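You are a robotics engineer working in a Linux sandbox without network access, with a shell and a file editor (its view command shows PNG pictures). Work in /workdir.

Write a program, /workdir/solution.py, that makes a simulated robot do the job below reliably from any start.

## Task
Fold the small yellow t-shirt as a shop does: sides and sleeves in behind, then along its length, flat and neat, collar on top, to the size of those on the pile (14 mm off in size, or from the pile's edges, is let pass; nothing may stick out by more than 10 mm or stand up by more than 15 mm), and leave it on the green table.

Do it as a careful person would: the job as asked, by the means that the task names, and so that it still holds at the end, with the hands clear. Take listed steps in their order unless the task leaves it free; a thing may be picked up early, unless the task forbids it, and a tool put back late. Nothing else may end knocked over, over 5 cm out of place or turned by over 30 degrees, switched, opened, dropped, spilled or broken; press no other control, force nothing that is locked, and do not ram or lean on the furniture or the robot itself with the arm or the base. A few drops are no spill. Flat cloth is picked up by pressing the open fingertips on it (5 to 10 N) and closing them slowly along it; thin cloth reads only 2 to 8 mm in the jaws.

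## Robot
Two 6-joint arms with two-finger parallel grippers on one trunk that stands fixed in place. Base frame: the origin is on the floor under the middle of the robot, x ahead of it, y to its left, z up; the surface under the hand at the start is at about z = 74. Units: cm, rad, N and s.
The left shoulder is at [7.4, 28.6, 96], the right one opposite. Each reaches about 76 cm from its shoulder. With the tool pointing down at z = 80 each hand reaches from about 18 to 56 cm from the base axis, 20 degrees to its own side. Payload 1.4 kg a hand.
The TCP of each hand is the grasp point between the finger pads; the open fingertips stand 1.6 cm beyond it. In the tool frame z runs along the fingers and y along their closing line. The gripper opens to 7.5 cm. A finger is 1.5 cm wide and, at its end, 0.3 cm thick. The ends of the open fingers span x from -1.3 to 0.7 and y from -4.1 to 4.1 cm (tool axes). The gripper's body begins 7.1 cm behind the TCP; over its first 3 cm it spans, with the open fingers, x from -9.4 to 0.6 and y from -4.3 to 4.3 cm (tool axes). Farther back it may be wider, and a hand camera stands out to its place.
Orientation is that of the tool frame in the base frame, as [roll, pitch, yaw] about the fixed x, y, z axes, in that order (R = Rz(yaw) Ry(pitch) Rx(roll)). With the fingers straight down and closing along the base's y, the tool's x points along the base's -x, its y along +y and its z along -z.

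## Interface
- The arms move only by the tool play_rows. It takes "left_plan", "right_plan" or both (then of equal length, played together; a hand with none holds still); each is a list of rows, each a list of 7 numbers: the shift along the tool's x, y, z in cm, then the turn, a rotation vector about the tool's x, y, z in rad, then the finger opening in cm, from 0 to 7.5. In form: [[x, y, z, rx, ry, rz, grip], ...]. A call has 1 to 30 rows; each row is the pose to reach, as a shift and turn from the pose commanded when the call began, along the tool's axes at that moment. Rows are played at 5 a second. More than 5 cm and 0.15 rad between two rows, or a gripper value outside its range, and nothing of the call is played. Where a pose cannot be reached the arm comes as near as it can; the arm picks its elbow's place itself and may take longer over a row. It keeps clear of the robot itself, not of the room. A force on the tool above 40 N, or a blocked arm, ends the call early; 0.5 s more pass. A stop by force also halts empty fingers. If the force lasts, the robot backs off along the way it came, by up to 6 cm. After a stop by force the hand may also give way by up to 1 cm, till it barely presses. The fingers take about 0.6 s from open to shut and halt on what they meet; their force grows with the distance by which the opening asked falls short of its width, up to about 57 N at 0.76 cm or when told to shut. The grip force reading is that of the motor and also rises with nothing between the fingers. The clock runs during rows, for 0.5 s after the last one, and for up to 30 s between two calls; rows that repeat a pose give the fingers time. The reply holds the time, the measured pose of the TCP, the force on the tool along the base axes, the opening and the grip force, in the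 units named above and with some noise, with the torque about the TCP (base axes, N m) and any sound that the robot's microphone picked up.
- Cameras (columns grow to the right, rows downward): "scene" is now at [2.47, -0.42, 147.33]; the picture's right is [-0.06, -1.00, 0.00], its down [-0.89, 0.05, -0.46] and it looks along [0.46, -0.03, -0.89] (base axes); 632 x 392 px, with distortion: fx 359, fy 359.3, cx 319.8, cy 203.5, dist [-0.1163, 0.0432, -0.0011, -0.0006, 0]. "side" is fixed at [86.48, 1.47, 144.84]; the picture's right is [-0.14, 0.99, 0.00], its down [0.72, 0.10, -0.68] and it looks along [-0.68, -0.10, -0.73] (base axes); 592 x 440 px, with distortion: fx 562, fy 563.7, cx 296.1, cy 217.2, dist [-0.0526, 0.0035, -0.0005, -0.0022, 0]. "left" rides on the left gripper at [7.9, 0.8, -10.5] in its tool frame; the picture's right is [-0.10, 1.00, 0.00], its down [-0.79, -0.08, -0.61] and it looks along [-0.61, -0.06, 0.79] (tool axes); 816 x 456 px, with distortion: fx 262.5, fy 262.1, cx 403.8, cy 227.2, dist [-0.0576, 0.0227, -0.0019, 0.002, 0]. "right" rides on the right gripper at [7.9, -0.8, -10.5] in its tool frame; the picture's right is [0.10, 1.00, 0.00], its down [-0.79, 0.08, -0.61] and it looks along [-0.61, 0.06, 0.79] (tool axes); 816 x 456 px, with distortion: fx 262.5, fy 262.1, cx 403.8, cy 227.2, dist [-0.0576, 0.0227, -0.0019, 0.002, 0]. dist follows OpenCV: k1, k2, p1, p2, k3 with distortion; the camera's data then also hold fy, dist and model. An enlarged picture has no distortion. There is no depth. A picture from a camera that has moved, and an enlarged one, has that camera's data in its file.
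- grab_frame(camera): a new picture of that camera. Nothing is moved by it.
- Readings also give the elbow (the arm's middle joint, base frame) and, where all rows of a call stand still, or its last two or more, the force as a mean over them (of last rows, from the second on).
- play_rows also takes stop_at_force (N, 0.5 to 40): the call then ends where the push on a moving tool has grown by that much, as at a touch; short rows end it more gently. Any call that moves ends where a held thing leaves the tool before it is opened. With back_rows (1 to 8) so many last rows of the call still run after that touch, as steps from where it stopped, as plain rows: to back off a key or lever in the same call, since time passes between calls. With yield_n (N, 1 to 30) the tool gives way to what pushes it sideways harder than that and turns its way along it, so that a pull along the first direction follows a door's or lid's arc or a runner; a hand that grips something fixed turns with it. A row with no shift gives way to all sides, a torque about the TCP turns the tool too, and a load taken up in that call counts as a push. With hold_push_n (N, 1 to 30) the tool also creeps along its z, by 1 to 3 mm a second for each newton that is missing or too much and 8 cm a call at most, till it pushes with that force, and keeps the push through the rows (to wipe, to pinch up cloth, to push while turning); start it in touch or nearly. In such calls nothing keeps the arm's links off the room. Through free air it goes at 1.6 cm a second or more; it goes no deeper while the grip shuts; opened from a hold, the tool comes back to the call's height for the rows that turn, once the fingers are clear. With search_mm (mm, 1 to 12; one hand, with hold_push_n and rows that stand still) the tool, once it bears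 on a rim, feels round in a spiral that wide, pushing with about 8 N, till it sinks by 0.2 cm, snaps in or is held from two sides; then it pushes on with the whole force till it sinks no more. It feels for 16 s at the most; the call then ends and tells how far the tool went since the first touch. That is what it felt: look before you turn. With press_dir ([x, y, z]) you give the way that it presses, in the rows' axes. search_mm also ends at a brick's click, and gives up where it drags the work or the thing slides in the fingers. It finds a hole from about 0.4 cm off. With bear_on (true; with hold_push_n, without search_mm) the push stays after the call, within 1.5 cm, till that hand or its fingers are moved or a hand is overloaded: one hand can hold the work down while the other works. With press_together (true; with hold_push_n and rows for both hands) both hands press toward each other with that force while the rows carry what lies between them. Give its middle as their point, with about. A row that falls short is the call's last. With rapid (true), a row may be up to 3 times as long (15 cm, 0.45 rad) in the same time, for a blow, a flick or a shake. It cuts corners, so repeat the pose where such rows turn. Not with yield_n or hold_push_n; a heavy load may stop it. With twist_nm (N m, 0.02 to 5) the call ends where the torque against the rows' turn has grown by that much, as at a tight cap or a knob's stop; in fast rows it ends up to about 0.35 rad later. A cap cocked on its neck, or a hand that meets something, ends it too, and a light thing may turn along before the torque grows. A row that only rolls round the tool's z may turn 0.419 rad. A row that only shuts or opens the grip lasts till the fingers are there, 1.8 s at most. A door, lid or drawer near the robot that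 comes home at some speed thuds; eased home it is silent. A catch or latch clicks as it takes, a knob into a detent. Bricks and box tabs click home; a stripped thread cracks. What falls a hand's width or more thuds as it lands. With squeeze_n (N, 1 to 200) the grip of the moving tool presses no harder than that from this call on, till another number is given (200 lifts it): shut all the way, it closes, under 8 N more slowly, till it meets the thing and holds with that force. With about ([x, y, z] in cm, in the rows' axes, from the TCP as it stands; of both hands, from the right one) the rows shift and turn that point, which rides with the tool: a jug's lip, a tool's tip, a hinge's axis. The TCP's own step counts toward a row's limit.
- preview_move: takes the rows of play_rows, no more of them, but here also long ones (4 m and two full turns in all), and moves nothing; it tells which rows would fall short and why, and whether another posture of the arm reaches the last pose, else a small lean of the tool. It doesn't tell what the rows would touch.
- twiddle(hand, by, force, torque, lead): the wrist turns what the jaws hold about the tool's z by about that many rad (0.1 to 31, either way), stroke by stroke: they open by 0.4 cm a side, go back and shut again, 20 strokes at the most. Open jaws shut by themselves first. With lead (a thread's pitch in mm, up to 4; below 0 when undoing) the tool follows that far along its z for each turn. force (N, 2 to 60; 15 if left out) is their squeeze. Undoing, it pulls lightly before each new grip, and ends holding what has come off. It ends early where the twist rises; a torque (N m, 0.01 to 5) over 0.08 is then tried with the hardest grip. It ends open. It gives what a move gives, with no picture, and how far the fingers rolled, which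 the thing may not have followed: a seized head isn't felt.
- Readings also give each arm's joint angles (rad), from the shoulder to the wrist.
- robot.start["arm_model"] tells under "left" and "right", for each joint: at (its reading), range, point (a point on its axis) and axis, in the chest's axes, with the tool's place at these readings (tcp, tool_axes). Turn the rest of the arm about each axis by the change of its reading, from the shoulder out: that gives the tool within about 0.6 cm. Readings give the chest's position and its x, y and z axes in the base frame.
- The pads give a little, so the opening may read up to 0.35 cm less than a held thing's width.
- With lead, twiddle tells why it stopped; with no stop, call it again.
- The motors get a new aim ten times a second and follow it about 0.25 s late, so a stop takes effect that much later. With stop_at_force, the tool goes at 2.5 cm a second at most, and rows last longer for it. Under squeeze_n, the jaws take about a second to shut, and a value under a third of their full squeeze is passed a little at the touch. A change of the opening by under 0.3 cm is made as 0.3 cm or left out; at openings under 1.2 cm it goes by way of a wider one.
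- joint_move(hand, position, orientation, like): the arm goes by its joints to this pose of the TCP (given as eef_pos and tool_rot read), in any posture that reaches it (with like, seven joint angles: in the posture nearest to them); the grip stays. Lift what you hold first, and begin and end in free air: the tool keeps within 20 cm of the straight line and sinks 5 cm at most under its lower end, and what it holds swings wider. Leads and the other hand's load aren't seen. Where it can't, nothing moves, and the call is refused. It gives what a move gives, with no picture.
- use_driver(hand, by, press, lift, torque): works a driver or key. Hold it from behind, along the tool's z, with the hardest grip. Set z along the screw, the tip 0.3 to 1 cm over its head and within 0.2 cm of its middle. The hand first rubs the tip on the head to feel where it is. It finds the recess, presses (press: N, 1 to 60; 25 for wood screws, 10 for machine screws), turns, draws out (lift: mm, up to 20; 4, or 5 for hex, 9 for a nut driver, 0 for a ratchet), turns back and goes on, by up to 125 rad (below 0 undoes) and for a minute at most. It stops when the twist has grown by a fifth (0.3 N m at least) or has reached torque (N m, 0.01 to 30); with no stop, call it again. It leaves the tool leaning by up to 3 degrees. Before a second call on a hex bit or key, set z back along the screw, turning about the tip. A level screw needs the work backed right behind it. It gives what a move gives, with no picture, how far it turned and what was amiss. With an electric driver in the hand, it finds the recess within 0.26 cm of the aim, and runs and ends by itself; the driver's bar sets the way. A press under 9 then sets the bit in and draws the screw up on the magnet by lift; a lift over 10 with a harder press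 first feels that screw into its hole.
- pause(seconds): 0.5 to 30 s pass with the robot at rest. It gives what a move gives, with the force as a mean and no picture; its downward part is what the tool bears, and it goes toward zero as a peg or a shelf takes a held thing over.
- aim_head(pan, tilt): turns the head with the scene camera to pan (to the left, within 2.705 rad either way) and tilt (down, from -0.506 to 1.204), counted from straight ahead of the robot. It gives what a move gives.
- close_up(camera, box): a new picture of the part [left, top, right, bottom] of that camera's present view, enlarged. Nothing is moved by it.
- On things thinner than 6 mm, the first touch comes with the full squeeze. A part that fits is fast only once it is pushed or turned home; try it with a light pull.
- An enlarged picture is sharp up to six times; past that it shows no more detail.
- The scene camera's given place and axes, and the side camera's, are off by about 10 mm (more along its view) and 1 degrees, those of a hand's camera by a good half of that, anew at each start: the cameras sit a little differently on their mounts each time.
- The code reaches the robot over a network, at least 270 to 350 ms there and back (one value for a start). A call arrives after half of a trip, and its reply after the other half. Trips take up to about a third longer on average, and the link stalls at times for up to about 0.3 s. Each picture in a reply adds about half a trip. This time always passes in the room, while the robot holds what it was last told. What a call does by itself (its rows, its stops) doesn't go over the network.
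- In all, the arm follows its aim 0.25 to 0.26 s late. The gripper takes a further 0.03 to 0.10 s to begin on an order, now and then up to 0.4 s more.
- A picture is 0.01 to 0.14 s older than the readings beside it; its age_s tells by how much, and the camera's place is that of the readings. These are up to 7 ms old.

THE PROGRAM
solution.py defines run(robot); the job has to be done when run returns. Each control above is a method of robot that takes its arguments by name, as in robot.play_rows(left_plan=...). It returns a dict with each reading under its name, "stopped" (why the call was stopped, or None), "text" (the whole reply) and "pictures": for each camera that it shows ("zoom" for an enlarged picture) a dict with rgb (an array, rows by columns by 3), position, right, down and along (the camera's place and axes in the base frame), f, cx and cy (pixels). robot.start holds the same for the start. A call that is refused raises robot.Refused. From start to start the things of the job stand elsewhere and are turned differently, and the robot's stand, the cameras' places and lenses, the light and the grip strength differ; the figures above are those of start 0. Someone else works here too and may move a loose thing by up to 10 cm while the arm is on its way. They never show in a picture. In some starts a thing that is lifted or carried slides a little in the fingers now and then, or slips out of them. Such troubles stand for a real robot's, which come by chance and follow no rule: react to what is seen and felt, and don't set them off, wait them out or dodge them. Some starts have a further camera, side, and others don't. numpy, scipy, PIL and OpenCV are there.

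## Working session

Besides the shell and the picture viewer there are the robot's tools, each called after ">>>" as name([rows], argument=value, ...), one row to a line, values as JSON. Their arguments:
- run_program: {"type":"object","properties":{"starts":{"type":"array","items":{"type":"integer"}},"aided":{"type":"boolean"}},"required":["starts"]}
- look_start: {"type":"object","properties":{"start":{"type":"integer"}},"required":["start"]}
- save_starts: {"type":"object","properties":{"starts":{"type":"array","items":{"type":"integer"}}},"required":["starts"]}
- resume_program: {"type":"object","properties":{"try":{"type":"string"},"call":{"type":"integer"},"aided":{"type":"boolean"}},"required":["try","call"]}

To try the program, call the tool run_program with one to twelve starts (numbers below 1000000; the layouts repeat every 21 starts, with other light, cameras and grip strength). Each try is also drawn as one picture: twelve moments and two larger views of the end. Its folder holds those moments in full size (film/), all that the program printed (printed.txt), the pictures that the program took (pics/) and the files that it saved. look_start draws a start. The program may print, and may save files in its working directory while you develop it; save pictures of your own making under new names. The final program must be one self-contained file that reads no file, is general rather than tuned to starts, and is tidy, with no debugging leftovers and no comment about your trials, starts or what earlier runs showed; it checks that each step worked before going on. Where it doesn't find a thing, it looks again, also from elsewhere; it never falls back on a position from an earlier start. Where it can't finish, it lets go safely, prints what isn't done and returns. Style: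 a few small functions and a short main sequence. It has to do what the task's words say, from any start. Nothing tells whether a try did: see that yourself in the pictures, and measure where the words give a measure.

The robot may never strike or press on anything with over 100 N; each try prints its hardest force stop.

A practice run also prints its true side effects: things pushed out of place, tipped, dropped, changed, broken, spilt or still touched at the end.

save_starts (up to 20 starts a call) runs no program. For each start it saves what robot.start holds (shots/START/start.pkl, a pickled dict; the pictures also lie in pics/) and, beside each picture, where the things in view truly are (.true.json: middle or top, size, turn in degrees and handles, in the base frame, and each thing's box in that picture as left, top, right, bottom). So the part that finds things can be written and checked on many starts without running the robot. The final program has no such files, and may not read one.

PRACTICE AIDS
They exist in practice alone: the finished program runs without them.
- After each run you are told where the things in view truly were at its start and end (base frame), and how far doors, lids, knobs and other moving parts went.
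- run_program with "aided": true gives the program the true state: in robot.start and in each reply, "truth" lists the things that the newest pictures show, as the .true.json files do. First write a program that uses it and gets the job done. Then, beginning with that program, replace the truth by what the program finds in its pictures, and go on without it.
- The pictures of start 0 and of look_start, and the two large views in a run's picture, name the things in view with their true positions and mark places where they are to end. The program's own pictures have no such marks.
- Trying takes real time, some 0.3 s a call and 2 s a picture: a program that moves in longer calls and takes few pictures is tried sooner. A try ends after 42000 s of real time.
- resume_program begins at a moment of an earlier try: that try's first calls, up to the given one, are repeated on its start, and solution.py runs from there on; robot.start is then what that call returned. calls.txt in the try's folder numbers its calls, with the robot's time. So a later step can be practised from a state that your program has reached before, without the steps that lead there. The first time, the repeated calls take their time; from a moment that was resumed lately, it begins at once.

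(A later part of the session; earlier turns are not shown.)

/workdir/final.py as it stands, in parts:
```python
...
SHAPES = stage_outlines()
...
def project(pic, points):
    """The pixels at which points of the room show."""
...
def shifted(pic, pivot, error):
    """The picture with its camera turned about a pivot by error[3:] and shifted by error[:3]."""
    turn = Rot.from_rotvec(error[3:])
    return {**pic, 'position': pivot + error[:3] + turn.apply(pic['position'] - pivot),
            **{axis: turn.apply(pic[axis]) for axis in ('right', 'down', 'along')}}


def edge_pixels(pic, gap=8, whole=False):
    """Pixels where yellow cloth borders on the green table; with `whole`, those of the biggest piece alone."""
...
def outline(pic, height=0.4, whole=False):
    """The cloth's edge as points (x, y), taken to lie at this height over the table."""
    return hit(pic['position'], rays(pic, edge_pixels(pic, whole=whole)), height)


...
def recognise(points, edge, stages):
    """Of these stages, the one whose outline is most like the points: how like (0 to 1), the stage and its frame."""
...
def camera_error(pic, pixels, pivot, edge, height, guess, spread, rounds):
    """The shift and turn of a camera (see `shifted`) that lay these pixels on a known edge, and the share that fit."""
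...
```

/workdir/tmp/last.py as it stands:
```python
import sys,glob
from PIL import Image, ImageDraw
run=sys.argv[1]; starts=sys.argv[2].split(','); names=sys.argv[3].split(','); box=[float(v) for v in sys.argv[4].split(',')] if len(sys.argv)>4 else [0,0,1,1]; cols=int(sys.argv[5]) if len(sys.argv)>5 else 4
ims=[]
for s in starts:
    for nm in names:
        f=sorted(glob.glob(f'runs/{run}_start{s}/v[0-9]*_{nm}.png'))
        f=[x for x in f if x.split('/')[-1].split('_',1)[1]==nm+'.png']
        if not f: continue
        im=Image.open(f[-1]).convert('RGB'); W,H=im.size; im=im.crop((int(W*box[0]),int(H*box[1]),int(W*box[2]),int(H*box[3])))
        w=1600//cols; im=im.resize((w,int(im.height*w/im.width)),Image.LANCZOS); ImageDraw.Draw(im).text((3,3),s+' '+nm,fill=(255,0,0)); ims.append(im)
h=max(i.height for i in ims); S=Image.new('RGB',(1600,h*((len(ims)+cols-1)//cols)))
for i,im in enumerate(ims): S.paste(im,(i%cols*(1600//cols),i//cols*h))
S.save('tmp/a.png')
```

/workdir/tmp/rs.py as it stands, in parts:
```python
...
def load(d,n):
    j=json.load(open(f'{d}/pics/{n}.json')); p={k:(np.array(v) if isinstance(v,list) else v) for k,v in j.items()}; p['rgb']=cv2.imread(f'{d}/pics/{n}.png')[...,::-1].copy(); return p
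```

```bash
cd /workdir && ls runs/023_start1047 | head -80 | tr '\n' ' '; python3 tmp/last.py 023 1047 F0,H0,H1,S0,S1,dra1,lay1,lay2,lay3,held,E,P 0,0,1,1 4
```

```text
calls.txt film film.png log.txt pics printed.txt solution.py v01_F0.png v02_F1.png v03_H0.png v04_H0_side.png v05_H1.png v06_S0.png v07_S0_side.png v08_S1.png v09_S2.png v10_dra1.png v11_lay1.png v12_lay2.png v13_lay3.png v14_lay4.png v15_held.png v16_E0.png v17_E.png v18_E_side.png v19_E1.png v20_P.png v21_P_side.png 
```

View /workdir/tmp/a.png

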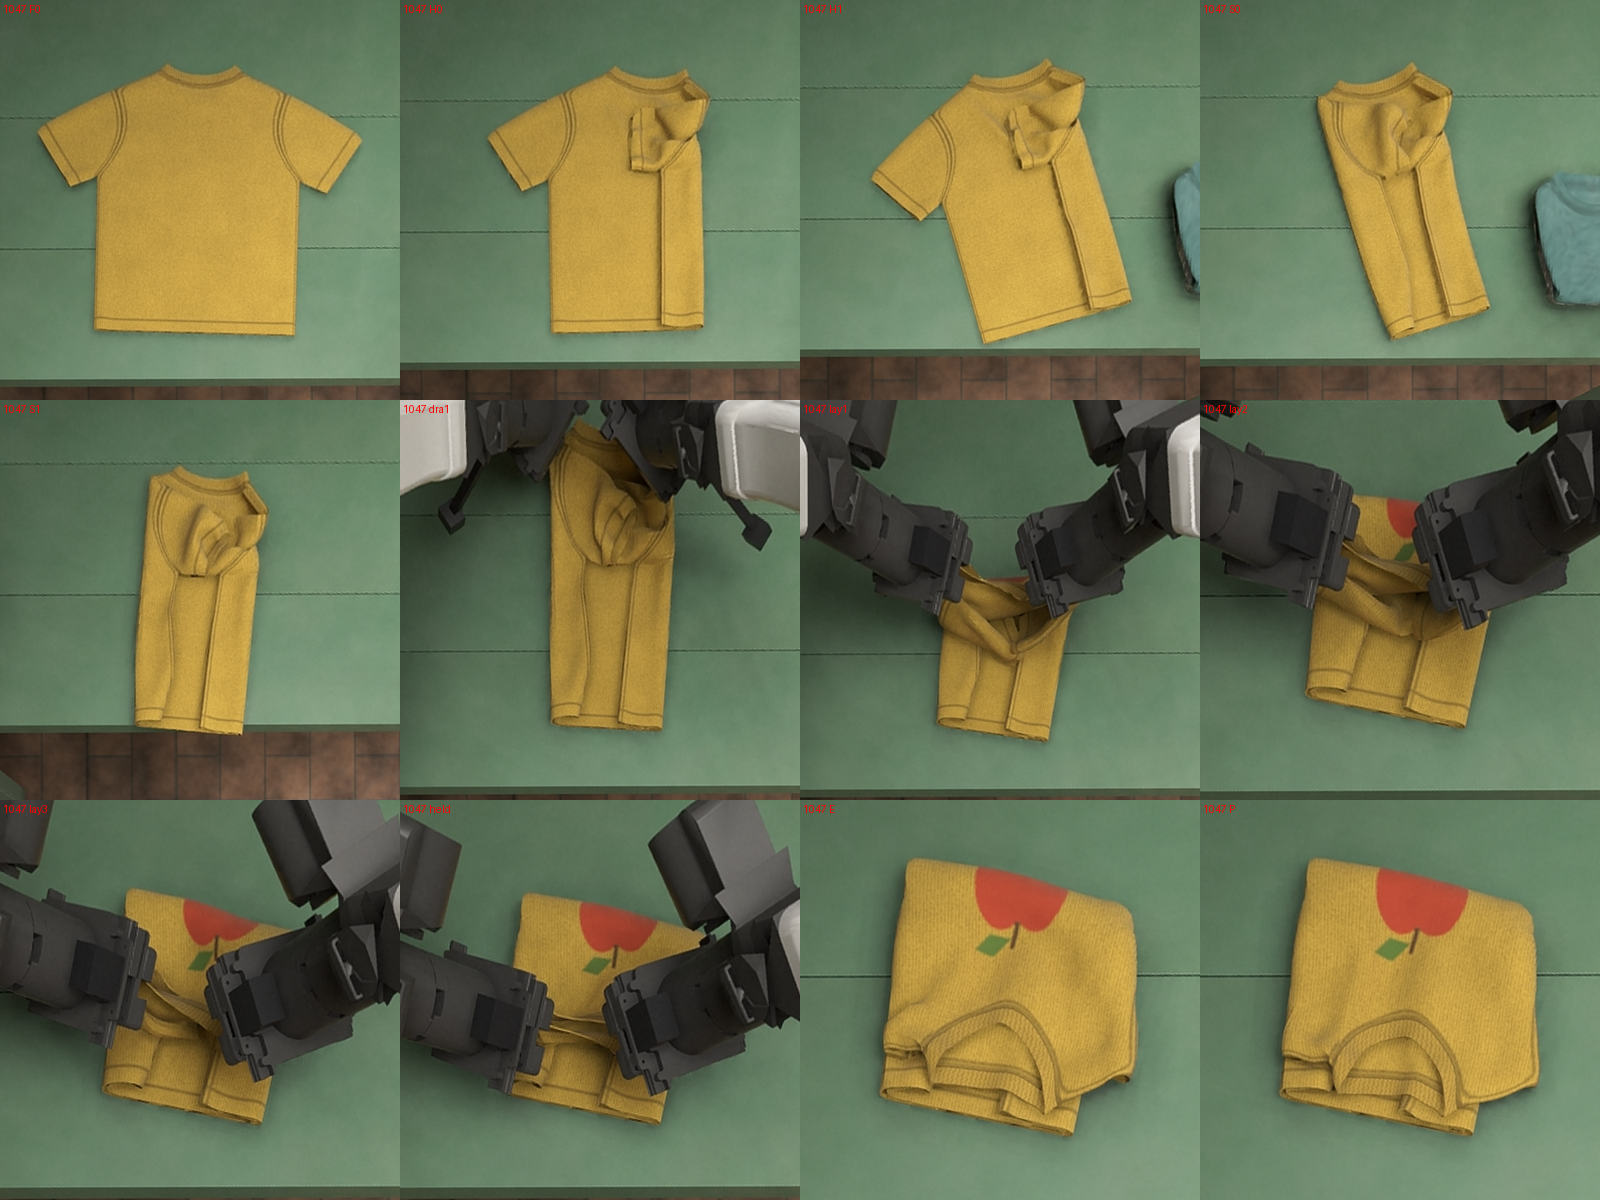

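```bash
cd /workdir && for d in runs/020_start18 runs/021_start18 runs/023_start10*; do echo $d; grep -A6 -E "^FOLD" $d/log.txt | grep -E "sight|FOLD" | sed -E 's/ +/ /g' | cut -c1-130; grep -E "HELD " $d/log.txt | awk '{printf "%s/%s ", $2, $7}'; echo; done 2>&1 | head -150
```

```text
runs/020_start18
FOLD -1 [0.1 0.5]
 sight right at [55.46 -7.8 86.34] off [-2.19 -0.28 2.86] turn [ 4.3 -8. -1.3] q 1.0 n 608
 sight right at [ 52.73 -36.59 76.66] off [-2.64 -2.34 0.72] turn [ 0.3 -7. -1.1] q 0.96 n 628
FOLD 1 [0.25 0.2 ]
 sight right at [ 53.4 -34.22 83.82] off [-1.11 -3.31 2.3 ] turn [ -0.1 -11.8 -1.5] q 0.91 n 665
 sight right at [49.61 -2.74 77.95] off [-2.89 -0.59 1.68] turn [ 2.1 -7.3 -2.2] q 0.84 n 698
FOLD 1 [0.25 0.2 ]
 sight right at [ 55.53 -32.88 86.08] off [-0.11 -3.11 1.86] turn [-0.9 -7.1 -0.4] q 0.88 n 407
 sight right at [51.95 -4.6 76.23] off [-1.19 -2.49 -1.18] turn [ 1.8 -4.1 -1. ] q 0.94 n 407
FOLD 1 [0.25 0.2 ]
 sight right at [ 55.35 -32.08 85.82] off [ 0.67 -3.27 1.39] turn [ 1. -7.4 -0.1] q 0.88 n 433
 sight right at [51.69 -5.02 76.46] off [-0.92 -2.88 -1.69] turn [ 2.2 -5. -0.7] q 0.9 n 413
FOLD 1 [0.25 0.2 ]
 sight right at [ 54.98 -31.86 86.17] off [ 0.49 -3.35 1.06] turn [ 1.9 -7.7 -0.4] q 0.86 n 425
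 sight right at [52.18 -5.19 76.32] off [-0.29 -3.03 -1.48] turn [ 3.2 -6. 0.4] q 0.93 n 402
FOLD 1 [0.25 0.2 ]
 sight right at [ 55.77 -32.25 85.79] off [ 0.83 -3.44 1.36] turn [ 1.8 -7.8 -0.2] q 0.87 n 427
 sight right at [52.08 -5.15 75.9 ] off [-0.13 -3.22 -1.61] turn [ 3.8 -5.5 0.1] q 0.94 n 405
FOLD 1 [0.25 0.2 ]
 sight right at [ 55.56 -32.06 86.24] off [ 1.08 -3.58 1.32] turn [ 2.2 -7.8 -0. ] q 0.88 n 425
 sight right at [52.01 -5.17 75.86] off [-0.06 -3.51 -2.1 ] turn [ 2.9 -5.7 0.5] q 0.96 n 406
FOLD 1 [0.25 0.2 ]
 sight right at [ 55.19 -32.1 85.71] off [ 0.89 -3.57 1.13] turn [ 2.2 -7.9 -0.2] q 0.87 n 435
 sight right at [51.67 -4.98 76.1 ] off [ 0.06 -2.85 -1.4 ] turn [ 2.5 -5.6 -0.1] q 0.95 n 401
FOLD 1 [0.25 0.2 ]
 sight right at [ 55.17 -32.12 85.93] off [ 0.69 -3.52 1.1 ] turn [ 2.2 -7.1 -0.5] q 0.85 n 427
 sight right at [51.97 -5.19 76.18] off [-0.42 -3.28 -1.95] turn [ 2.6 -5.5 0.1] q 0.95 n 409
FOLD 1 [0.25 0.2 ]
 sight right at [ 55.33 -32.06 85.49] off [ 0.99 -3.53 1.11] turn [ 2.4 -7.8 -0.2] q 0.86 n 435
 sight right at [51.95 -5.14 75.63] off [ 0.13 -2.96 -1.59] turn [ 2.5 -6.2 0.2] q 0.94 n 406
0.14/10.21 1.61/8.63 1.95/8.58 2.27/8.6 3.31/7.42 -0.48/13.68 0.93/13.65 
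runs/021_start18
FOLD -1 [0.1 0.5]
 sight right at [55.46 -7.93 85.71] off [-2.27 -0.32 2.83] turn [ 4.3 -8.1 -1.4] q 1.0 n 633
 sight right at [ 52.89 -36.59 76.86] off [-3.12 -2.49 0.61] turn [ 0.2 -6.5 -0.9] q 0.93 n 630
FOLD 1 [0.15 0.3 ]
 sight right at [ 56.46 -27.66 85.09] off [-0.45 -2.97 2.06] turn [ 1.8 -10.5 -0.3] q 0.97 n 533
 sight right at [42.61 1.06 77.73] off [-4.14 -0.97 0.4 ] turn [ 2.4 -5.7 -1.9] q 0.89 n 645
FOLD 1 [0.15 0.3 ]
 sight right at [ 53.57 -25.45 83.55] off [-0.72 -2.67 2.61] turn [ 1.3 -11.9 -1.1] q 0.94 n 642
 sight right at [42.78 0.6 76.67] off [-3.92 -1.05 0.44] turn [ 2. -6.1 -2.7] q 0.82 n 664
FOLD 1 [0.15 0.3 ]
 sight right at [ 53.13 -25.91 82.65] off [-1.33 -2.69 2.45] turn [ 0.7 -10.9 -1.4] q 0.97 n 628
 sight right at [43.35 0.46 76.92] off [-3.93 -0.89 0.54] turn [ 1.8 -6. -2.6] q 0.83 n 658
0.16/10.44 1.62/10.17 2.71/9.27 3.53/8.28 3.92/7.5 -0.3/11.39 0.97/11.37 2.26/10.16 3.69/9.55 4.63/8.36 4.89/7.47 
runs/023_start1030
FOLD -1 [0.1 0.25]
 sight right at [ 51.71 -15.36 83.2 ] off [-0.66 0.93 -0.15] turn [ 1.9 -1.9 -1. ] q 1.0 n 759
 sight right at [ 53.82 -41.44 78.52] off [-0.09 0.87 -0. ] turn [ 1.7 -1.5 -1.5] q 0.99 n 641
FOLD 1 [0.1 0.25]
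 sight right at [ 53.35 -29.32 83.82] off [-0.54 0.19 0.5 ] turn [ 1.2 -1.1 -2.2] q 0.98 n 594
 sight right at [44.71 -2.59 78.37] off [-1.13 0.92 -0.11] turn [ 1.1 -0.6 -1.3] q 0.99 n 609
0.34/9.81 1.69/8.09 2.03/7.78 0.25/8.89 1.13/7.52 
runs/023_start1032
FOLD -1 [0.15 0.5 ]
 sight right at [56.67 -4.5 82.93] off [-0.24 1.88 -0.58] turn [ 2.3 0.9 -3.1] q 1.0 n 901
 sight right at [ 56.86 -29.72 78.67] off [ 0.16 2.59 -0.32] turn [ 3.6 1.2 -3.8] q 0.98 n 622
FOLD 1 [0.35 0.4 ]
 sight right at [ 57.95 -21.8 83.61] off [ 0.06 1.8 -0.08] turn [ 4.7 2.7 -3.1] q 0.98 n 528
 sight right at [49.24 3.76 78.25] off [-0.47 1.64 -0.71] turn [ 1.8 2.3 -2.8] q 0.93 n 632
0.28/8.98 1.29/7.48 0.18/9.5 1.35/7.52 
runs/023_start1035
FOLD -1 [0.4 0.5]
 sight right at [ 61.63 -16.02 83.93] off [-0.96 -2.22 0.19] turn [ 1.9 -2.6 -2.3] q 1.0 n 871
 sight right at [ 61.66 -42.34 78.88] off [-0.81 -2.46 0.18] turn [ 2. -2.6 -2.1] q 0.96 n 668
FOLD 1 [0.35 0.5 ]
 sight right at [ 62.33 -30.55 83.86] off [-0.57 -3.25 0.35] turn [ 3.1 -2.5 -1.8] q 0.98 n 528
 sight right at [53.69 -2.57 78.37] off [-0.91 -1.9 0.13] turn [ 1.2 -1.5 -2.1] q 0.87 n 702
0.62/7.84 0.82/7.68 0.4/9.55 1.52/8.3 2.05/7.38 
runs/023_start1036
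FOLD -1 [0.25 0.5 ]
 sight right at [ 57.59 -10.72 83.85] off [ 0.02 -0.27 0.23] turn [ 0.9 -3.1 -3.1] q 1.0 n 849
 sight right at [ 57.07 -37.68 78.53] off [-0.45 -0.96 -0.11] turn [ 0.1 -1.6 -3.2] q 0.98 n 582
FOLD 1 [0.2 0.45]
 sight right at [ 57.26 -30.84 83.79] off [-0.31 -1.63 -0.01] turn [ 0.7 -1.7 -3.2] q 0.96 n 594
 sight right at [49.92 -2.1 79.36] off [-0.3 -0.26 0.49] turn [ 0.9 -1.6 -2.3] q 0.88 n 588
0.19/9.87 1.44/8.2 1.86/7.39 0.2/8.61 0.9/7.55 
runs/023_start1039
FOLD -1 [0.2 0.5]
 sight right at [ 57.79 -11.96 83.24] off [-5.08 0.87 0.1 ] turn [ 1. -1.3 -1.8] q 1.0 n 704
 sight right at [ 55.98 -37.76 78.79] off [-5.44 0.7 0.23] turn [ 1.7 -1.6 -2.1] q 0.96 n 643
FOLD 1 [0.2 0.45]
 sight right at [ 57.46 -30.2 83.58] off [-5.08 -0.47 0.38] turn [ 2.3 -1.4 -1.5] q 0.96 n 552
 sight right at [49.78 -2.44 78.9 ] off [-5.31 0.61 0.41] turn [ 1.5 -1. -1.1] q 0.97 n 542
0.28/9.4 1.27/7.8 1.58/7.66 0.27/9.14 1.07/8.43 1.67/7.37 
runs/023_start1040
FOLD -1 [0.3 0.5]
 sight right at [ 59.82 -13.92 83.73] off [-2.51 -1.42 0.12] turn [-1. -0.5 -1.1] q 1.0 n 792
 sight right at [ 58.02 -39.47 78.55] off [-3.29 -1.12 -0.07] turn [-0.5 0.1 -1.1] q 0.95 n 563
FOLD 1 [0.25 0.5 ]
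 sight right at [ 59.99 -29.95 83.31] off [-2.73 -2.02 -0.27] turn [-0.2 0.1 -1.2] q 0.96 n 548
 sight right at [51.75 -2.81 79.53] off [-2.6 -1.28 0.31] turn [-1.2 -0.3 -0.7] q 0.92 n 552
0.44/9.49 1.36/8.35 1.93/7.47 0.36/8.78 1.04/7.95 1.44/7.29 
runs/023_start1042
FOLD -1 [0.15 0.5 ]
 sight right at [55.99 -9.88 83.76] off [-1.8 1.54 0.02] turn [ 0.8 -1.6 -1.2] q 1.0 n 757
 sight right at [ 55.66 -36.06 78.36] off [-1.48 1.15 -0.09] turn [ 1.3 -1.1 -1. ] q 0.99 n 602
FOLD 1 [0.15 0.35]
 sight right at [ 56.51 -28.82 83.67] off [-1.42 0.36 -0.02] turn [ 2.1 -1.5 -0.6] q 0.97 n 574
 sight right at [47.19 -1.2 78.27] off [-1.89 1.54 -0.04] turn [ 1.6 -2.2 -0.5] q 0.99 n 597
0.26/9.37 1.27/7.63 0.29/9.91 1.61/8.25 2.14/7.54 
runs/023_start1043
FOLD -1 [0.15 0.5 ]
 sight right at [57.34 -1.71 83.38] off [ 0.09 0.24 -0.32] turn [-0.3 -0.5 -0.1] q 1.0 n 787
 sight right at [ 55.99 -27.62 79.05] off [ 0.57 0.33 -0.11] turn [ 0.5 0.2 -0.1] q 1.0 n 609
FOLD 1 [0.45 0.4 ]
 sight right at [ 57.85 -19.24 84.11] off [ 0.39 -0.33 0.05] turn [ 0.6 0.2 -0.2] q 0.97 n 574
 sight right at [49.29 6.73 78.61] off [-0.2 -0.09 -0.3 ] turn [-1.1 -0.1 -0.3] q 0.88 n 691
0.09/7.39 0.37/9.64 1.57/7.75 1.97/7.39 
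runs/023_start1045
FOLD -1 [0.25 0.5 ]
 sight right at [ 57.03 -11.65 83.14] off [ 0.12 -0.68 -0.3 ] turn [-2.6 2.1 4.2] q 1.0 n 929
 sight right at [ 58.02 -37.23 78.9 ] off [ 0.32 -0.19 -0.31] turn [0.4 2. 4.3] q 0.98 n 540
FOLD 1 [0.25 0.45]
 sight right at [ 58.61 -29.19 83.29] off [ 0.69 -0.73 -0.32] turn [-0.4 0.4 4.1] q 0.97 n 574
 sight right at [50.12 -3.37 78.93] off [ 0.11 -0.75 -0.24] turn [-1.5 0.2 4.5] q 0.98 n 665
0.33/9.34 1.34/7.8 1.71/7.41 0.29/9.63 1.51/7.9 1.87/7.46 
runs/023_start1047
FOLD -1 [0.2 0.5]
 sight right at [57.88 -7.23 85.57] off [ 0.06 -0.18 2.74] turn [ 4.2 -8.5 -1.3] q 1.0 n 659
 sight right at [ 57.27 -36.3 77.04] off [ 0.71 -2.4 1.78] turn [ 0.7 -9.7 -1. ] q 0.9 n 722
FOLD 1 [0.25 0.4 ]
 sight right at [ 58.47 -29.2 85.91] off [ 0.34 -3.95 3.02] turn [ 2. -13.3 -2.8] q 0.82 n 501
 sight right at [48.31 1.76 75.57] off [-1.09 -1.02 0.37] turn [ 2. -7.7 -3.8] q 1.0 n 618
-0.21/10.22 1.15/9.77 2.52/9.5 3.69/7.37 -0.28/9.7 0.51/10.07 1.96/9.41 3.05/8.25 3.12/6.7 
```

```bash
cd /workdir && cat dev.py; cat ids.py | head -20; cat exp.py
```

```text
# ---- DEV
import time, sys, pickle
np.set_printoptions(precision=2, suppress=True)
T0=time.time(); VAR={}; CNT=[0]; LAST={}
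def log(*a):
    with open('log.txt','a') as f: print(*a,file=f)
def ortho(p,c,half=30,res=0.1,z=TABLE+0.3):
    s=np.arange(half,-half,-res); X,Y=np.meshgrid(c[0]+s,c[1]+s,indexing='ij')
    uv=project(p,np.stack([X,Y,np.full_like(X,z)],-1)).astype(np.float32)
    return cv2.remap(np.ascontiguousarray(p['rgb']),uv[...,0],uv[...,1],cv2.INTER_LINEAR)
def save(im,name):
    CNT[0]+=1; cv2.imwrite(f'v{CNT[0]:02d}_{name}.png',np.ascontiguousarray(im[...,::-1]))
def dev_move(b,parts,r,cut):
    f=sys._getframe(2); names=[]
    while f and len(names)<3: names.append(f.f_code.co_name); f=f.f_back
    tag=[n for n in names if n not in('go','by','carry')][0]
    for a in parts: log(f"[{r['t']:.0f}s/{time.time()-T0:.0f}] {tag} {a.name[0]} tip {a.place()} F {r[a.name+'_force']} w {a.width}")
    if cut: log('      !',[l for l in r['text'].split('\n') if not l.startswith(('left_','right_','t:','chest','head','left joints','right joints'))])
def dev_zoom(b,r,c,half):
    LAST['pic']=shifted(r['pictures']['zoom'],*b.head_error); LAST['c']=c; LAST['half']=half
    LAST['truth']=[{k:o[k] for k in o if k not in('name','box','centre')} for o in r.get('truth') or [] if 'yellow' in o['name']]
    who=sys._getframe(2).f_code.co_name
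    if who=='view': who=sys._getframe(3).f_code.co_name
    if who in('lay_over','draw_out'): LAST[who]=LAST.get(who,0)+1; keep(f'{who[:3]}{LAST[who]}')
def keep(name,res=0.1):
    save(ortho(LAST['pic'],LAST['c'],LAST['half'],res),name)
    for t in LAST['truth']: log('   truth',name,t)
def dev_look(b):
    k=LAST['n',b.stage]=LAST.get(('n',b.stage),-1)+1; name='FHSE'[b.stage]+str(k); keep(name)
    log('   AT',name,b.shirt.numbers(),'pile',b.pile and round(b.pile,1))
    if b.stage in(1,2):
        for sd in(-1,1)[:b.stage]: fold_widths(b.outline,b.shirt,sd)
        if k==0: dev_side(b,b.shirt(24,0),name+'_side')
def dev_side(b,c,name,half=14):
    if 'side' not in b.robot.start['pictures']: return
    p=b.robot.start['pictures']['side']; u,v=project(p,c); k=half*p['f']/np.linalg.norm(c-p['position'])
    box=[int(max(0,u-k)),int(max(0,v-k)),int(min(p['rgb'].shape[1],u+k)),int(min(p['rgb'].shape[0],v+k))]
    if min(box[2]-box[0],box[3]-box[1])>30: save(b.robot.close_up(camera='side',box=box)['pictures']['zoom']['rgb'],name)
def dev_held(b,F,shape):
    p=b.zoom(F(10,0),18); keep('held'); F=track(outline(p),F,shape,lambda a,s:a<4); log('   HELDEND',side_lengths(outline(p,1.9),F))
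def dev_result(b,name):
    size,fill=measure(b); keep(name,0.05); log('   SIZE',name,'len',size[0].round(1),'hem 0 wid',size[1].round(1),'fill',round(fill,3),side_lengths(outline(LAST['pic'],1.9),b.shirt)); dev_sides(LAST['pic'],b.shirt,SHAPES[FOLDED]); dev_side(b,b.shirt(9,0),name+'_side',16)
def dev_patted(b,a):
    b.zoom(b.shirt(9,0),15)
    for t in LAST['truth']: log('   PATTED',a,round(t['top_z']-74,1))
def dev_sides(pic,F,shape):
    Q=F.local(outline(pic,1.2))
    for sd in(1,-1):
        f=lambda Q,t:np.median(sd*Q[k,1]) if (k:=(np.abs(Q[:,0]-t)<1)&(sd*Q[:,1]>5.5)).sum()>3 else np.nan
        log('      side',sd,np.array([f(Q,t) for t in range(2,17,2)]).round(1),'was',np.array([f(shape,t) for t in(2,8,14)]).round(1))
def dev_begin(b):
    VAR.update(variant(b.robot)); log('VAR',VAR)
def dev_slip(b,when,arms):
    if VAR.get('slip')==when:
        VAR['slip']=None; arm=getattr(b,VAR['hand']); log('INJECT',when,arm.name)
        b.by({arm:[(0*UP,2.5)]*4+[(0*UP,0)]*3}); dev_side(b,b.shirt(20,0),'slipped',24); carry(b,{a:[(a.place(),a.twist*a.told[1])] for a in arms},2.0,True)
IDS={(35.89, 24.5): 3, (34.77, 18.98): 184, (26.81, 5.77): 8, (32.88, 7.31): 5, (30.74, 12.9): 17, (35.91, 16.41): 79, (36.35, 15.75): 9, (26.49, 7.7): 2, (26.31, 6.64): 11, (36.34, 15.93): 13, (26.74, 6.84): 6, (30.5, 13.5): 163, (33.79, 21.43): 14, (35.36, 17.88): 19, (34.17, 20.1): 205, (34.04, 19.97): 100, (30.74, 13.03): 268, (36.32, 23.1): 142, (34.92, 18.66): 7, (26.79, 6.34): 0, (28.55, 17.18): 121, (33.08, 21.51): 226, (25.7, 8.82): 10, (33.12, 21.88): 18, (34.76, 18.84): 15, (28.65, 17.05): 58, (35.77, 16.73): 37, (34.96, 18.9): 12, (35.92, 16.34): 16, (26.38, 6.72): 4, (32.2, 8.74): 1, (32.62, 22.22): 247}
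def start_id(robot): return IDS[tuple(robot.start['left_eef_pos'][:2])]
def variant(robot):
    s=IDS.get(tuple(round(v,2) for v in robot.start['left_eef_pos'][:2]))
    w,h={11:(('side',-1),'right'),1:(('side',1),'right')}.get(s,(None,None))
    return dict(id=s,slip=w,hand=h)
```

```bash
cd /workdir && grep -H tipv runs/023_start10*/log.txt | cut -c1-100; grep -H SURVEY runs/023_start10*/log.txt | cut -c1-140; awk '/^FOLD -1/{p=1} /^SLIDE/{if(p)exit} p' runs/023_start1047/log.txt | cut -c1-170
```

```text
runs/023_start1030/log.txt:   tipv left [-7.63 -1.09 11.96]
runs/023_start1030/log.txt:   tipv right [-7.92  0.29 13.26]
runs/023_start1032/log.txt:   tipv left [-7.85 -1.58 12.82]
runs/023_start1032/log.txt:   tipv right [-6.98  1.25 12.45]
runs/023_start1035/log.txt:   tipv left [-7.46 -0.77 11.8 ]
runs/023_start1035/log.txt:   tipv right [-7.97  0.69 12.48]
runs/023_start1036/log.txt:   tipv left [-7.88 -0.55 12.35]
runs/023_start1036/log.txt:   tipv right [-7.51  0.6  12.44]
runs/023_start1039/log.txt:   tipv left [-7.02 -1.02 11.52]
runs/023_start1039/log.txt:   tipv right [-6.93  1.47 12.28]
runs/023_start1040/log.txt:   tipv left [-7.15 -1.   11.68]
runs/023_start1040/log.txt:   tipv right [-7.57  0.6  12.34]
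runs/023_start1042/log.txt:   tipv left [-7.41 -0.92 11.98]
runs/023_start1042/log.txt:   tipv right [-6.61  0.62 11.4 ]
runs/023_start1043/log.txt:   tipv left [-6.34 -0.2  11.04]
runs/023_start1043/log.txt:   tipv right [-8.13 -0.05 12.88]
runs/023_start1045/log.txt:   tipv left [-7.69 -0.63 12.82]
runs/023_start1045/log.txt:   tipv right [-7.5   0.41 11.  ]
runs/023_start1047/log.txt:   tipv left [-6.99 -0.83 11.83]
runs/023_start1047/log.txt:   tipv right [-7.04  0.35 11.63]
runs/023_start1030/log.txt:SURVEY 1.0 [ 0.55 -0.23 -1.01] [ 0.63 -0.97  0.34]
runs/023_start1032/log.txt:SURVEY 1.0 [ 0.09  0.02 -0.17] [-0.43 -1.02 -0.08]
runs/023_start1035/log.txt:SURVEY 1.0 [ 0.37 -0.17 -0.53] [ 0.87 -0.63  0.58]
runs/023_start1036/log.txt:SURVEY 1.0 [-1.35  0.42  1.69] [-0.1  -0.1  -0.02]
runs/023_start1039/log.txt:SURVEY 1.0 [-4.04  1.26  3.65] [-0.33 -1.62  0.04]
runs/023_start1040/log.txt:SURVEY 1.0 [-2.03  0.23  1.9 ] [ 0.4  -1.4  -0.97]
runs/023_start1042/log.txt:SURVEY 1.0 [-0.64  0.11  0.85] [-0.8  -1.05 -0.14]
runs/023_start1043/log.txt:SURVEY 1.0 [ 0.45 -0.04 -0.67] [ 0.56 -0.57  0.38]
runs/023_start1045/log.txt:SURVEY 1.0 [-0.76  0.14  1.16] [ 0.57 -0.47  0.33]
runs/023_start1047/log.txt:SURVEY 1.0 [-1.22  0.1   1.35] [ 0.94 -0.94  0.64]
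FOLD -1 [0.2 0.5]
[38s/328] fold_side r tip [56.94 -8.25 82.94] F [-0.6, -2.0, -0.1] w 3.95
   sight right  at [57.88 -7.23 85.57] off [ 0.06 -0.18  2.74] turn [ 4.2 -8.5 -1.3] q 1.0 n 659
[41s/337] press r tip [ 56.62 -34.08  78.  ] F [1.6, 0.0, 0.5] w 3.95
   sight right  at [ 57.27 -36.3   77.04] off [ 0.71 -2.4   1.78] turn [ 0.7 -9.7 -1. ] q 0.9 n 722
[43s/360] touch r tip [ 57.09 -34.37  76.29] F [-0.9, 0.5, 0.3] w 3.95
[45s/440] touch r tip [ 56.82 -34.24  75.76] F [-3.3, -0.9, 8.8] w 3.95
   sight right TOUCH at [ 54.91 -34.15  74.05] off [-1.19 -2.31  0.07] turn [ 1.6 -6.6 -2.3] q 0.99 n 371
   MISS [ 1.85  0.11 -0.  ]
[48s/519] press r tip [ 56.54 -34.21  78.33] F [3.3, 0.3, -0.2] w 3.95
[49s/524] touch r tip [ 58.13 -34.16  77.9 ] F [-1.2, -0.1, 0.5] w 3.95
[52s/585] touch r tip [ 58.61 -34.08  75.66] F [-1.3, -1.2, 10.8] w 3.95
   sight right TOUCH at [ 56.24 -33.87  74.2 ] off [-1.66 -2.19  0.32] turn [ 2.1 -7.3 -3. ] q 1.0 n 412
   MISS [ 0.52 -0.18 -0.  ]
[55s/693] pinch r tip [ 59.41 -32.14  75.56] F [-0.2, -2.0, 9.9] w 0.19
[56s/741] pinch r tip [ 59.17 -32.22  76.72] F [-0.5, 0.5, 0.0] w 0.19
   TRY 0 ['right']
   PICK 25.43 19.17
[58s/799] fold_side r tip [ 54.96 -22.01  82.06] F [-1.1, -0.6, -1.5] w 0.19
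   track [ 0.29 -0.85  0.  ] 0.93
[61s/860] fold_side r tip [ 55.1  -12.61  80.52] F [-2.8, -1.9, 1.0] w 0.19
[62s/890] fold_side r tip [ 56.52 -11.78  77.87] F [-0.3, -0.6, 0.8] w 0.19
   track [ 0.06 -0.05  0.  ] 0.95
   prof [10.1  9.5  9.3  8.8  8.2  7.8  7.5  8.4]
   HELD -0.21 2.79 z 3.9 line 10.22 7.86
[64s/939] settle r tip [ 58.34 -11.09  79.09] F [2.2, 1.7, 0.7] w 0.19
[65s/963] settle r tip [ 57.89 -11.15  78.41] F [0.4, 0.8, 0.1] w 0.19
   track [ 0.01  0.01 -0.  ] 0.95
   prof [9.7 9.4 9.1 8.5 8.1 7.7 7.3 8.3]
   HELD 1.15 2.14 z 4.4 line 9.77 7.74
[67s/1011] settle r tip [ 58.72 -10.75  77.86] F [-1.8, -0.4, -0.4] w 0.19
[69s/1034] settle r tip [ 59.26 -10.63  78.17] F [2.7, 1.3, -1.3] w 0.19
   track [-0.  0. -0.] 0.95
   prof [9.5 9.1 8.6 8.3 8.  7.4 6.9 8.1]
   HELD 2.52 1.6 z 4.2 line 9.5 7.43
[70s/1070] settle r tip [ 60.44 -10.12  78.77] F [1.5, 1.0, -1.6] w 0.19
   track [ 0.02 -0.    0.  ] 0.95
   prof [7.4 7.3 7.2 7.2 7.1 6.8 6.2 7.8]
   HELD 3.69 1.09 z 4.8 line 7.37 6.75
[73s/1132] settle r tip [ 60.56 -10.54  76.46] F [0.4, -0.2, 2.0] w 0.19
[74s/1165] settle r tip [ 60.8  -10.45  76.24] F [-1.3, -1.6, 2.6] w 0.19
[76s/1214] fold_side r tip [60.13 -9.77 82.31] F [1.7, -0.2, -0.9] w 2.01
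[80s/1222] park l tip [30.04 23.9  95.61] F [0.0, 1.0, 0.4] w 7.49
[80s/1222] park r tip [ 18.08 -54.24  95.71] F [-0.1, 1.7, -0.9] w 2.01
LOOK 1 0.98 [ 31.85 -13.58   0.01]
   track [-0.02 -0.12 -0.  ] 0.94
   truth H0 {'corners': [[59.7, 9.7, 74.2], [32.8, 2.0, 74.3], [33.3, -18.3, 75.1], [66.3, -15.8, 75.9]], 'top_z': 79.3, 'own_corners': [[33.4, -12.6, 75.6], [32.8, 2.0, 
   AT H0 [ 31.83 -13.71   0.01] pile -39.9
   prof [6.9 7.  7.  6.9 6.9 6.8 6.4 7.8]
```

```bash
cd /workdir && cat tmp/rs.py; ls runs/023_start1047/pics | grep -v json | head -60 | tr '\n' ' '; head -40 runs/023_start1047/calls.txt | cut -c1-150
```

```text
import sys,json,numpy as np,cv2
sys.path.insert(0,'/workdir'); import final as S
from scipy.spatial.transform import Rotation as Rot
np.set_printoptions(precision=2,suppress=True)
def load(d,n):
    j=json.load(open(f'{d}/pics/{n}.json')); p={k:(np.array(v) if isinstance(v,list) else v) for k,v in j.items()}; p['rgb']=cv2.imread(f'{d}/pics/{n}.png')[...,::-1].copy(); return p
000_left.png 000_right.png 000_scene.png 000_side.png 003_scene.png 004_zoom.png 006_scene.png 007_zoom.png 009_left.png 013_right.png 016_right.png 025_scene.png 026_zoom.png 028_right.png 031_right.png 035_right.png 040_right.png 045_zoom.png 048_zoom.png 052_zoom.png 055_zoom.png 058_zoom.png 064_scene.png 065_zoom.png 066_zoom.png 069_right.png 079_scene.png 080_zoom.png 082_right.png 085_right.png 086_zoom.png 092_right.png 097_zoom.png 100_zoom.png 104_zoom.png 107_zoom.png 109_zoom.png 113_zoom.png 119_scene.png 120_zoom.png 121_zoom.png 123_right.png 132_scene.png 133_zoom.png 135_right.png 143_scene.png 144_zoom.png 146_left.png 147_right.png 150_left.png 151_right.png 160_zoom.png 163_zoom.png 165_zoom.png 168_zoom.png 170_zoom.png 172_zoom.png 176_scene.png 177_zoom.png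 178_zoom.png 1 3.1 s play_rows
2 4.9 s aim_head
3 5.4 s grab_frame
4 5.9 s close_up
5 7.6 s play_rows
6 8.0 s grab_frame
7 8.6 s close_up
8 11.3 s play_rows
9 11.7 s grab_frame
10 14.3 s play_rows
11 17.6 s play_rows
12 18.0 s grab_frame
13 19.9 s play_rows
14 20.4 s grab_frame
15 22.1 s play_rows
16 24.0 s play_rows
17 25.7 s play_rows
18 27.4 s play_rows
19 29.3 s play_rows
20 32.5 s play_rows
21 32.9 s grab_frame
22 33.5 s close_up
23 37.5 s play_rows
24 38.0 s grab_frame
25 40.7 s play_rows
26 41.1 s grab_frame
27 42.9 s play_rows
28 45.0 s play_rows
29 45.4 s grab_frame
30 47.6 s play_rows
31 49.2 s play_rows
32 51.8 s play_rows
33 52.2 s grab_frame
34 54.8 s play_rows
35 56.3 s play_rows
36 58.5 s play_rows
37 58.9 s close_up
38 61.1 s play_rows
39 62.4 s play_rows
40 62.8 s close_up
```

```bash
cd /workdir && cat > tmp/rs2.py <<'EOF'
import sys,json,numpy as np,cv2
sys.path.insert(0,'/workdir'); sys.path.insert(0,'/workdir/tmp')
from rs import *
d='runs/023_start1047'
# head error
z=load(d,'004_zoom'); shirt=S.recognise(S.outline(z,whole=True),-np.inf,[0])[2]
known=np.array([shirt(a,s)[:2] for a,s in S.SHAPES[0]])
err=shirt(17,0),S.camera_error(z,S.edge_pixels(z,whole=True),shirt(17,0),known,0.4,np.zeros(6),np.array([2,2,1.5,.025,.025,.03]),((0.6,100),(0.2,150)))[0]
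print(err)
out=S.outline(S.shifted(load(d,'026_zoom'),*err),whole=True)
ims=[]
for n,off,turn in (('028_right',[0.06,-0.18,2.74],[4.2,-8.5,-1.3]),('031_right',[0.71,-2.4,1.78],[0.7,-9.7,-1.]),('035_right',[-1.19,-2.31,.07],[1.6,-6.6,-2.3])):
    p=load(d,n); print(n,p['position'],p['along'],p['f'],p['cx'],p['cy'],p.get('dist'))
    px=S.edge_pixels(p,gap=18); im=p['rgb'].copy()
    for u,v in px: im[v,u]=(255,0,0)
    ims.append(cv2.resize(im,None,fx=1,fy=1))
cv2.imwrite('tmp/a.png',np.vstack([np.hstack(ims[:2]),np.hstack([ims[2],ims[2]*0])])[...,::-1])
EOF
python3 tmp/rs2.py; cat runs/023_start1047/pics/028_right.json
```

```text
(array([51.03, -9.5 , 74.  ]), array([-1.22,  0.1 ,  1.35,  0.02, -0.02,  0.01]))
028_right [45.15 -6.36 89.18] [ 0.93 -0.03 -0.38] 262.5 403.8 227.2 [-0.06  0.02 -0.    0.    0.  ]
031_right [ 47.78 -33.91  86.35] [ 0.69  0.01 -0.72] 262.5 403.8 227.2 [-0.06  0.02 -0.    0.    0.  ]
035_right [ 47.29 -32.51  85.03] [ 0.69  0.05 -0.72] 262.5 403.8 227.2 [-0.06  0.02 -0.    0.    0.  ]
{"position": [45.15, -6.36, 89.18], "right": [-0.0796, 0.9616, -0.2627], "down": [0.37, 0.2732, 0.888], "along": [0.9257, -0.0265, -0.3775], "f": 262.5, "cx": 403.8, "cy": 227.2, "fy": 262.1, "dist": [-0.0576, 0.0227, -0.0019, 0.002, 0], "model": "radial", "age_s": 0.03}
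```

View /workdir/tmp/a.png

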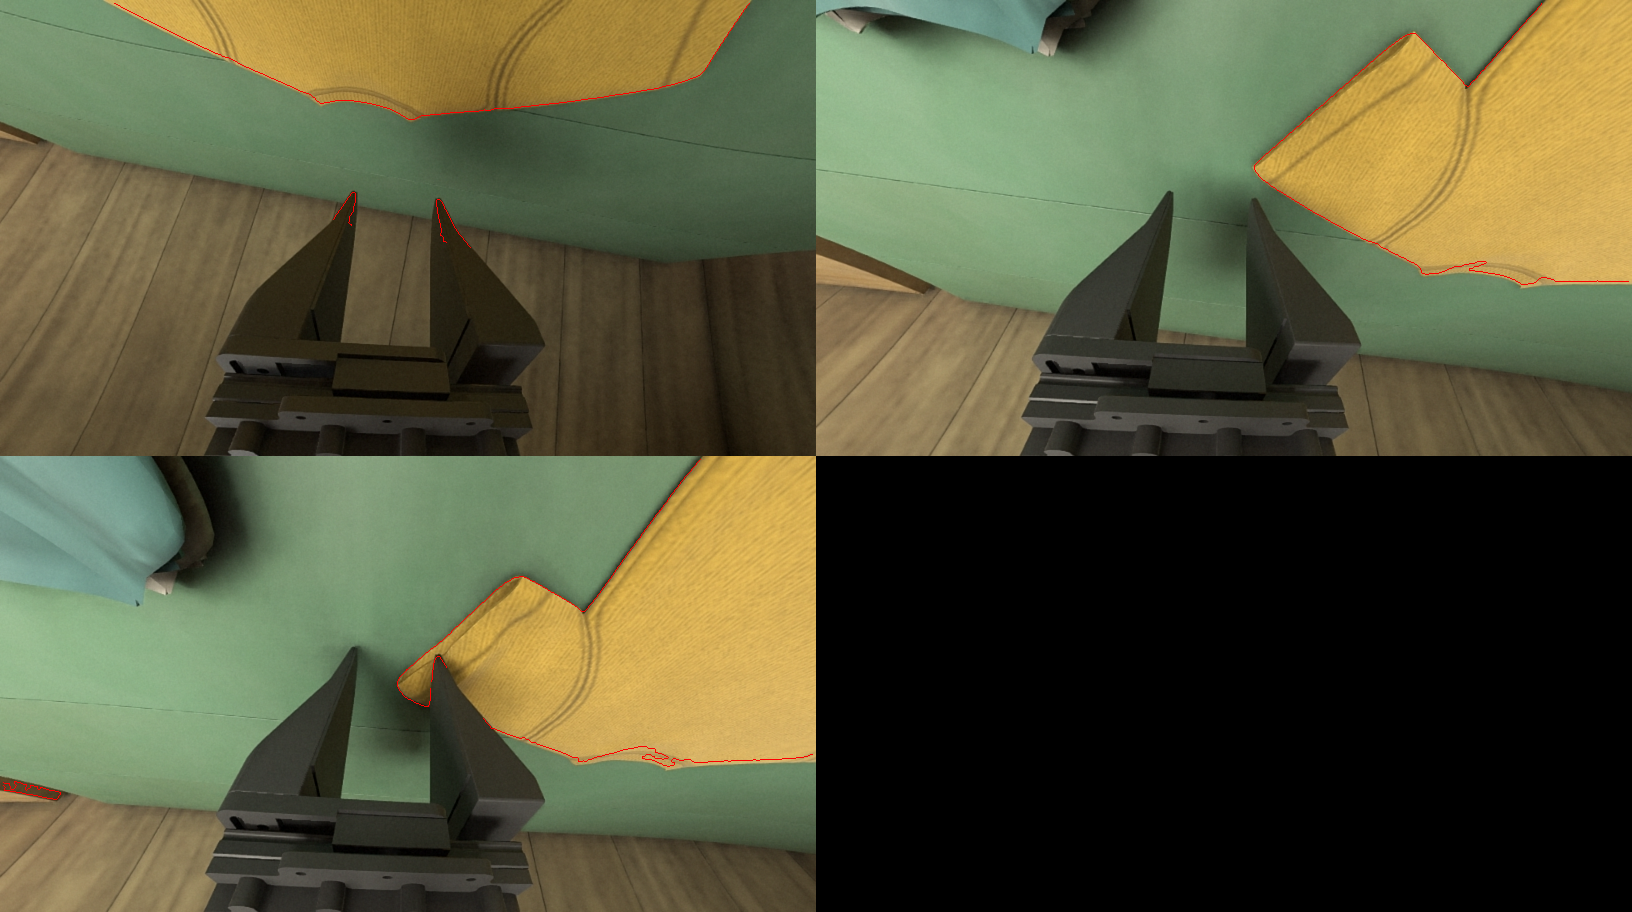

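```bash
cd /workdir && cat > tmp/rs3.py <<'EOF'
import sys,json,numpy as np,cv2
sys.path.insert(0,'/workdir'); sys.path.insert(0,'/workdir/tmp')
from rs import *
d='runs/023_start1047'
err=(np.array([51.03,-9.5,74.]),np.r_[-1.22,.1,1.35,np.radians([.94,-.94,.64])])
def ortho(p,c=(68,-20),half=32,res=0.08):
    s=np.arange(half,-half,-res); X,Y=np.meshgrid(c[0]+s,c[1]+s,indexing='ij')
    G=np.stack([X,Y,np.full_like(X,74.1)],-1)
    uv=S.project(p,G).astype(np.float32); uv[(G-p['position'])@p['along']<1]=-1
    im=cv2.remap(np.ascontiguousarray(p['rgb']),uv[...,0],uv[...,1],cv2.INTER_LINEAR)
    for x in range(40,100,10): r=int((c[0]+half-x)/res); im[r,::6]=(255,0,0)
    return im
ims=[ortho(S.shifted(load(d,'025_scene'),*err))]
for n,at,off,turn in (('028_right',[57.88,-7.23,85.57],[0.06,-0.18,2.74],[4.2,-8.5,-1.3]),('031_right',[57.27,-36.3,77.04],[0.71,-2.4,1.78],[0.7,-9.7,-1.]),('035_right',[54.91,-34.15,74.05],[-1.19,-2.31,.07],[1.6,-6.6,-2.3])):
    p=load(d,n)
    # tool turn from the camera's axes
    cam=np.c_[[0.10,1,0],[-0.79,0.08,-0.61],[-0.61,0.06,0.79]]; R=np.c_[p['right'],p['down'],p['along']]@np.linalg.inv(cam)
    tip=p['position']+R@np.array([-7.04,0.35,11.63])
    ims.append(ortho(S.shifted(p,tip,np.r_[np.array(at)-tip,np.radians(turn)])))
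cv2.imwrite('tmp/a.png',np.vstack([np.hstack(ims[:2]),np.hstack(ims[2:])])[...,::-1])
EOF
python3 tmp/rs3.py
```

```text
(no output)
```

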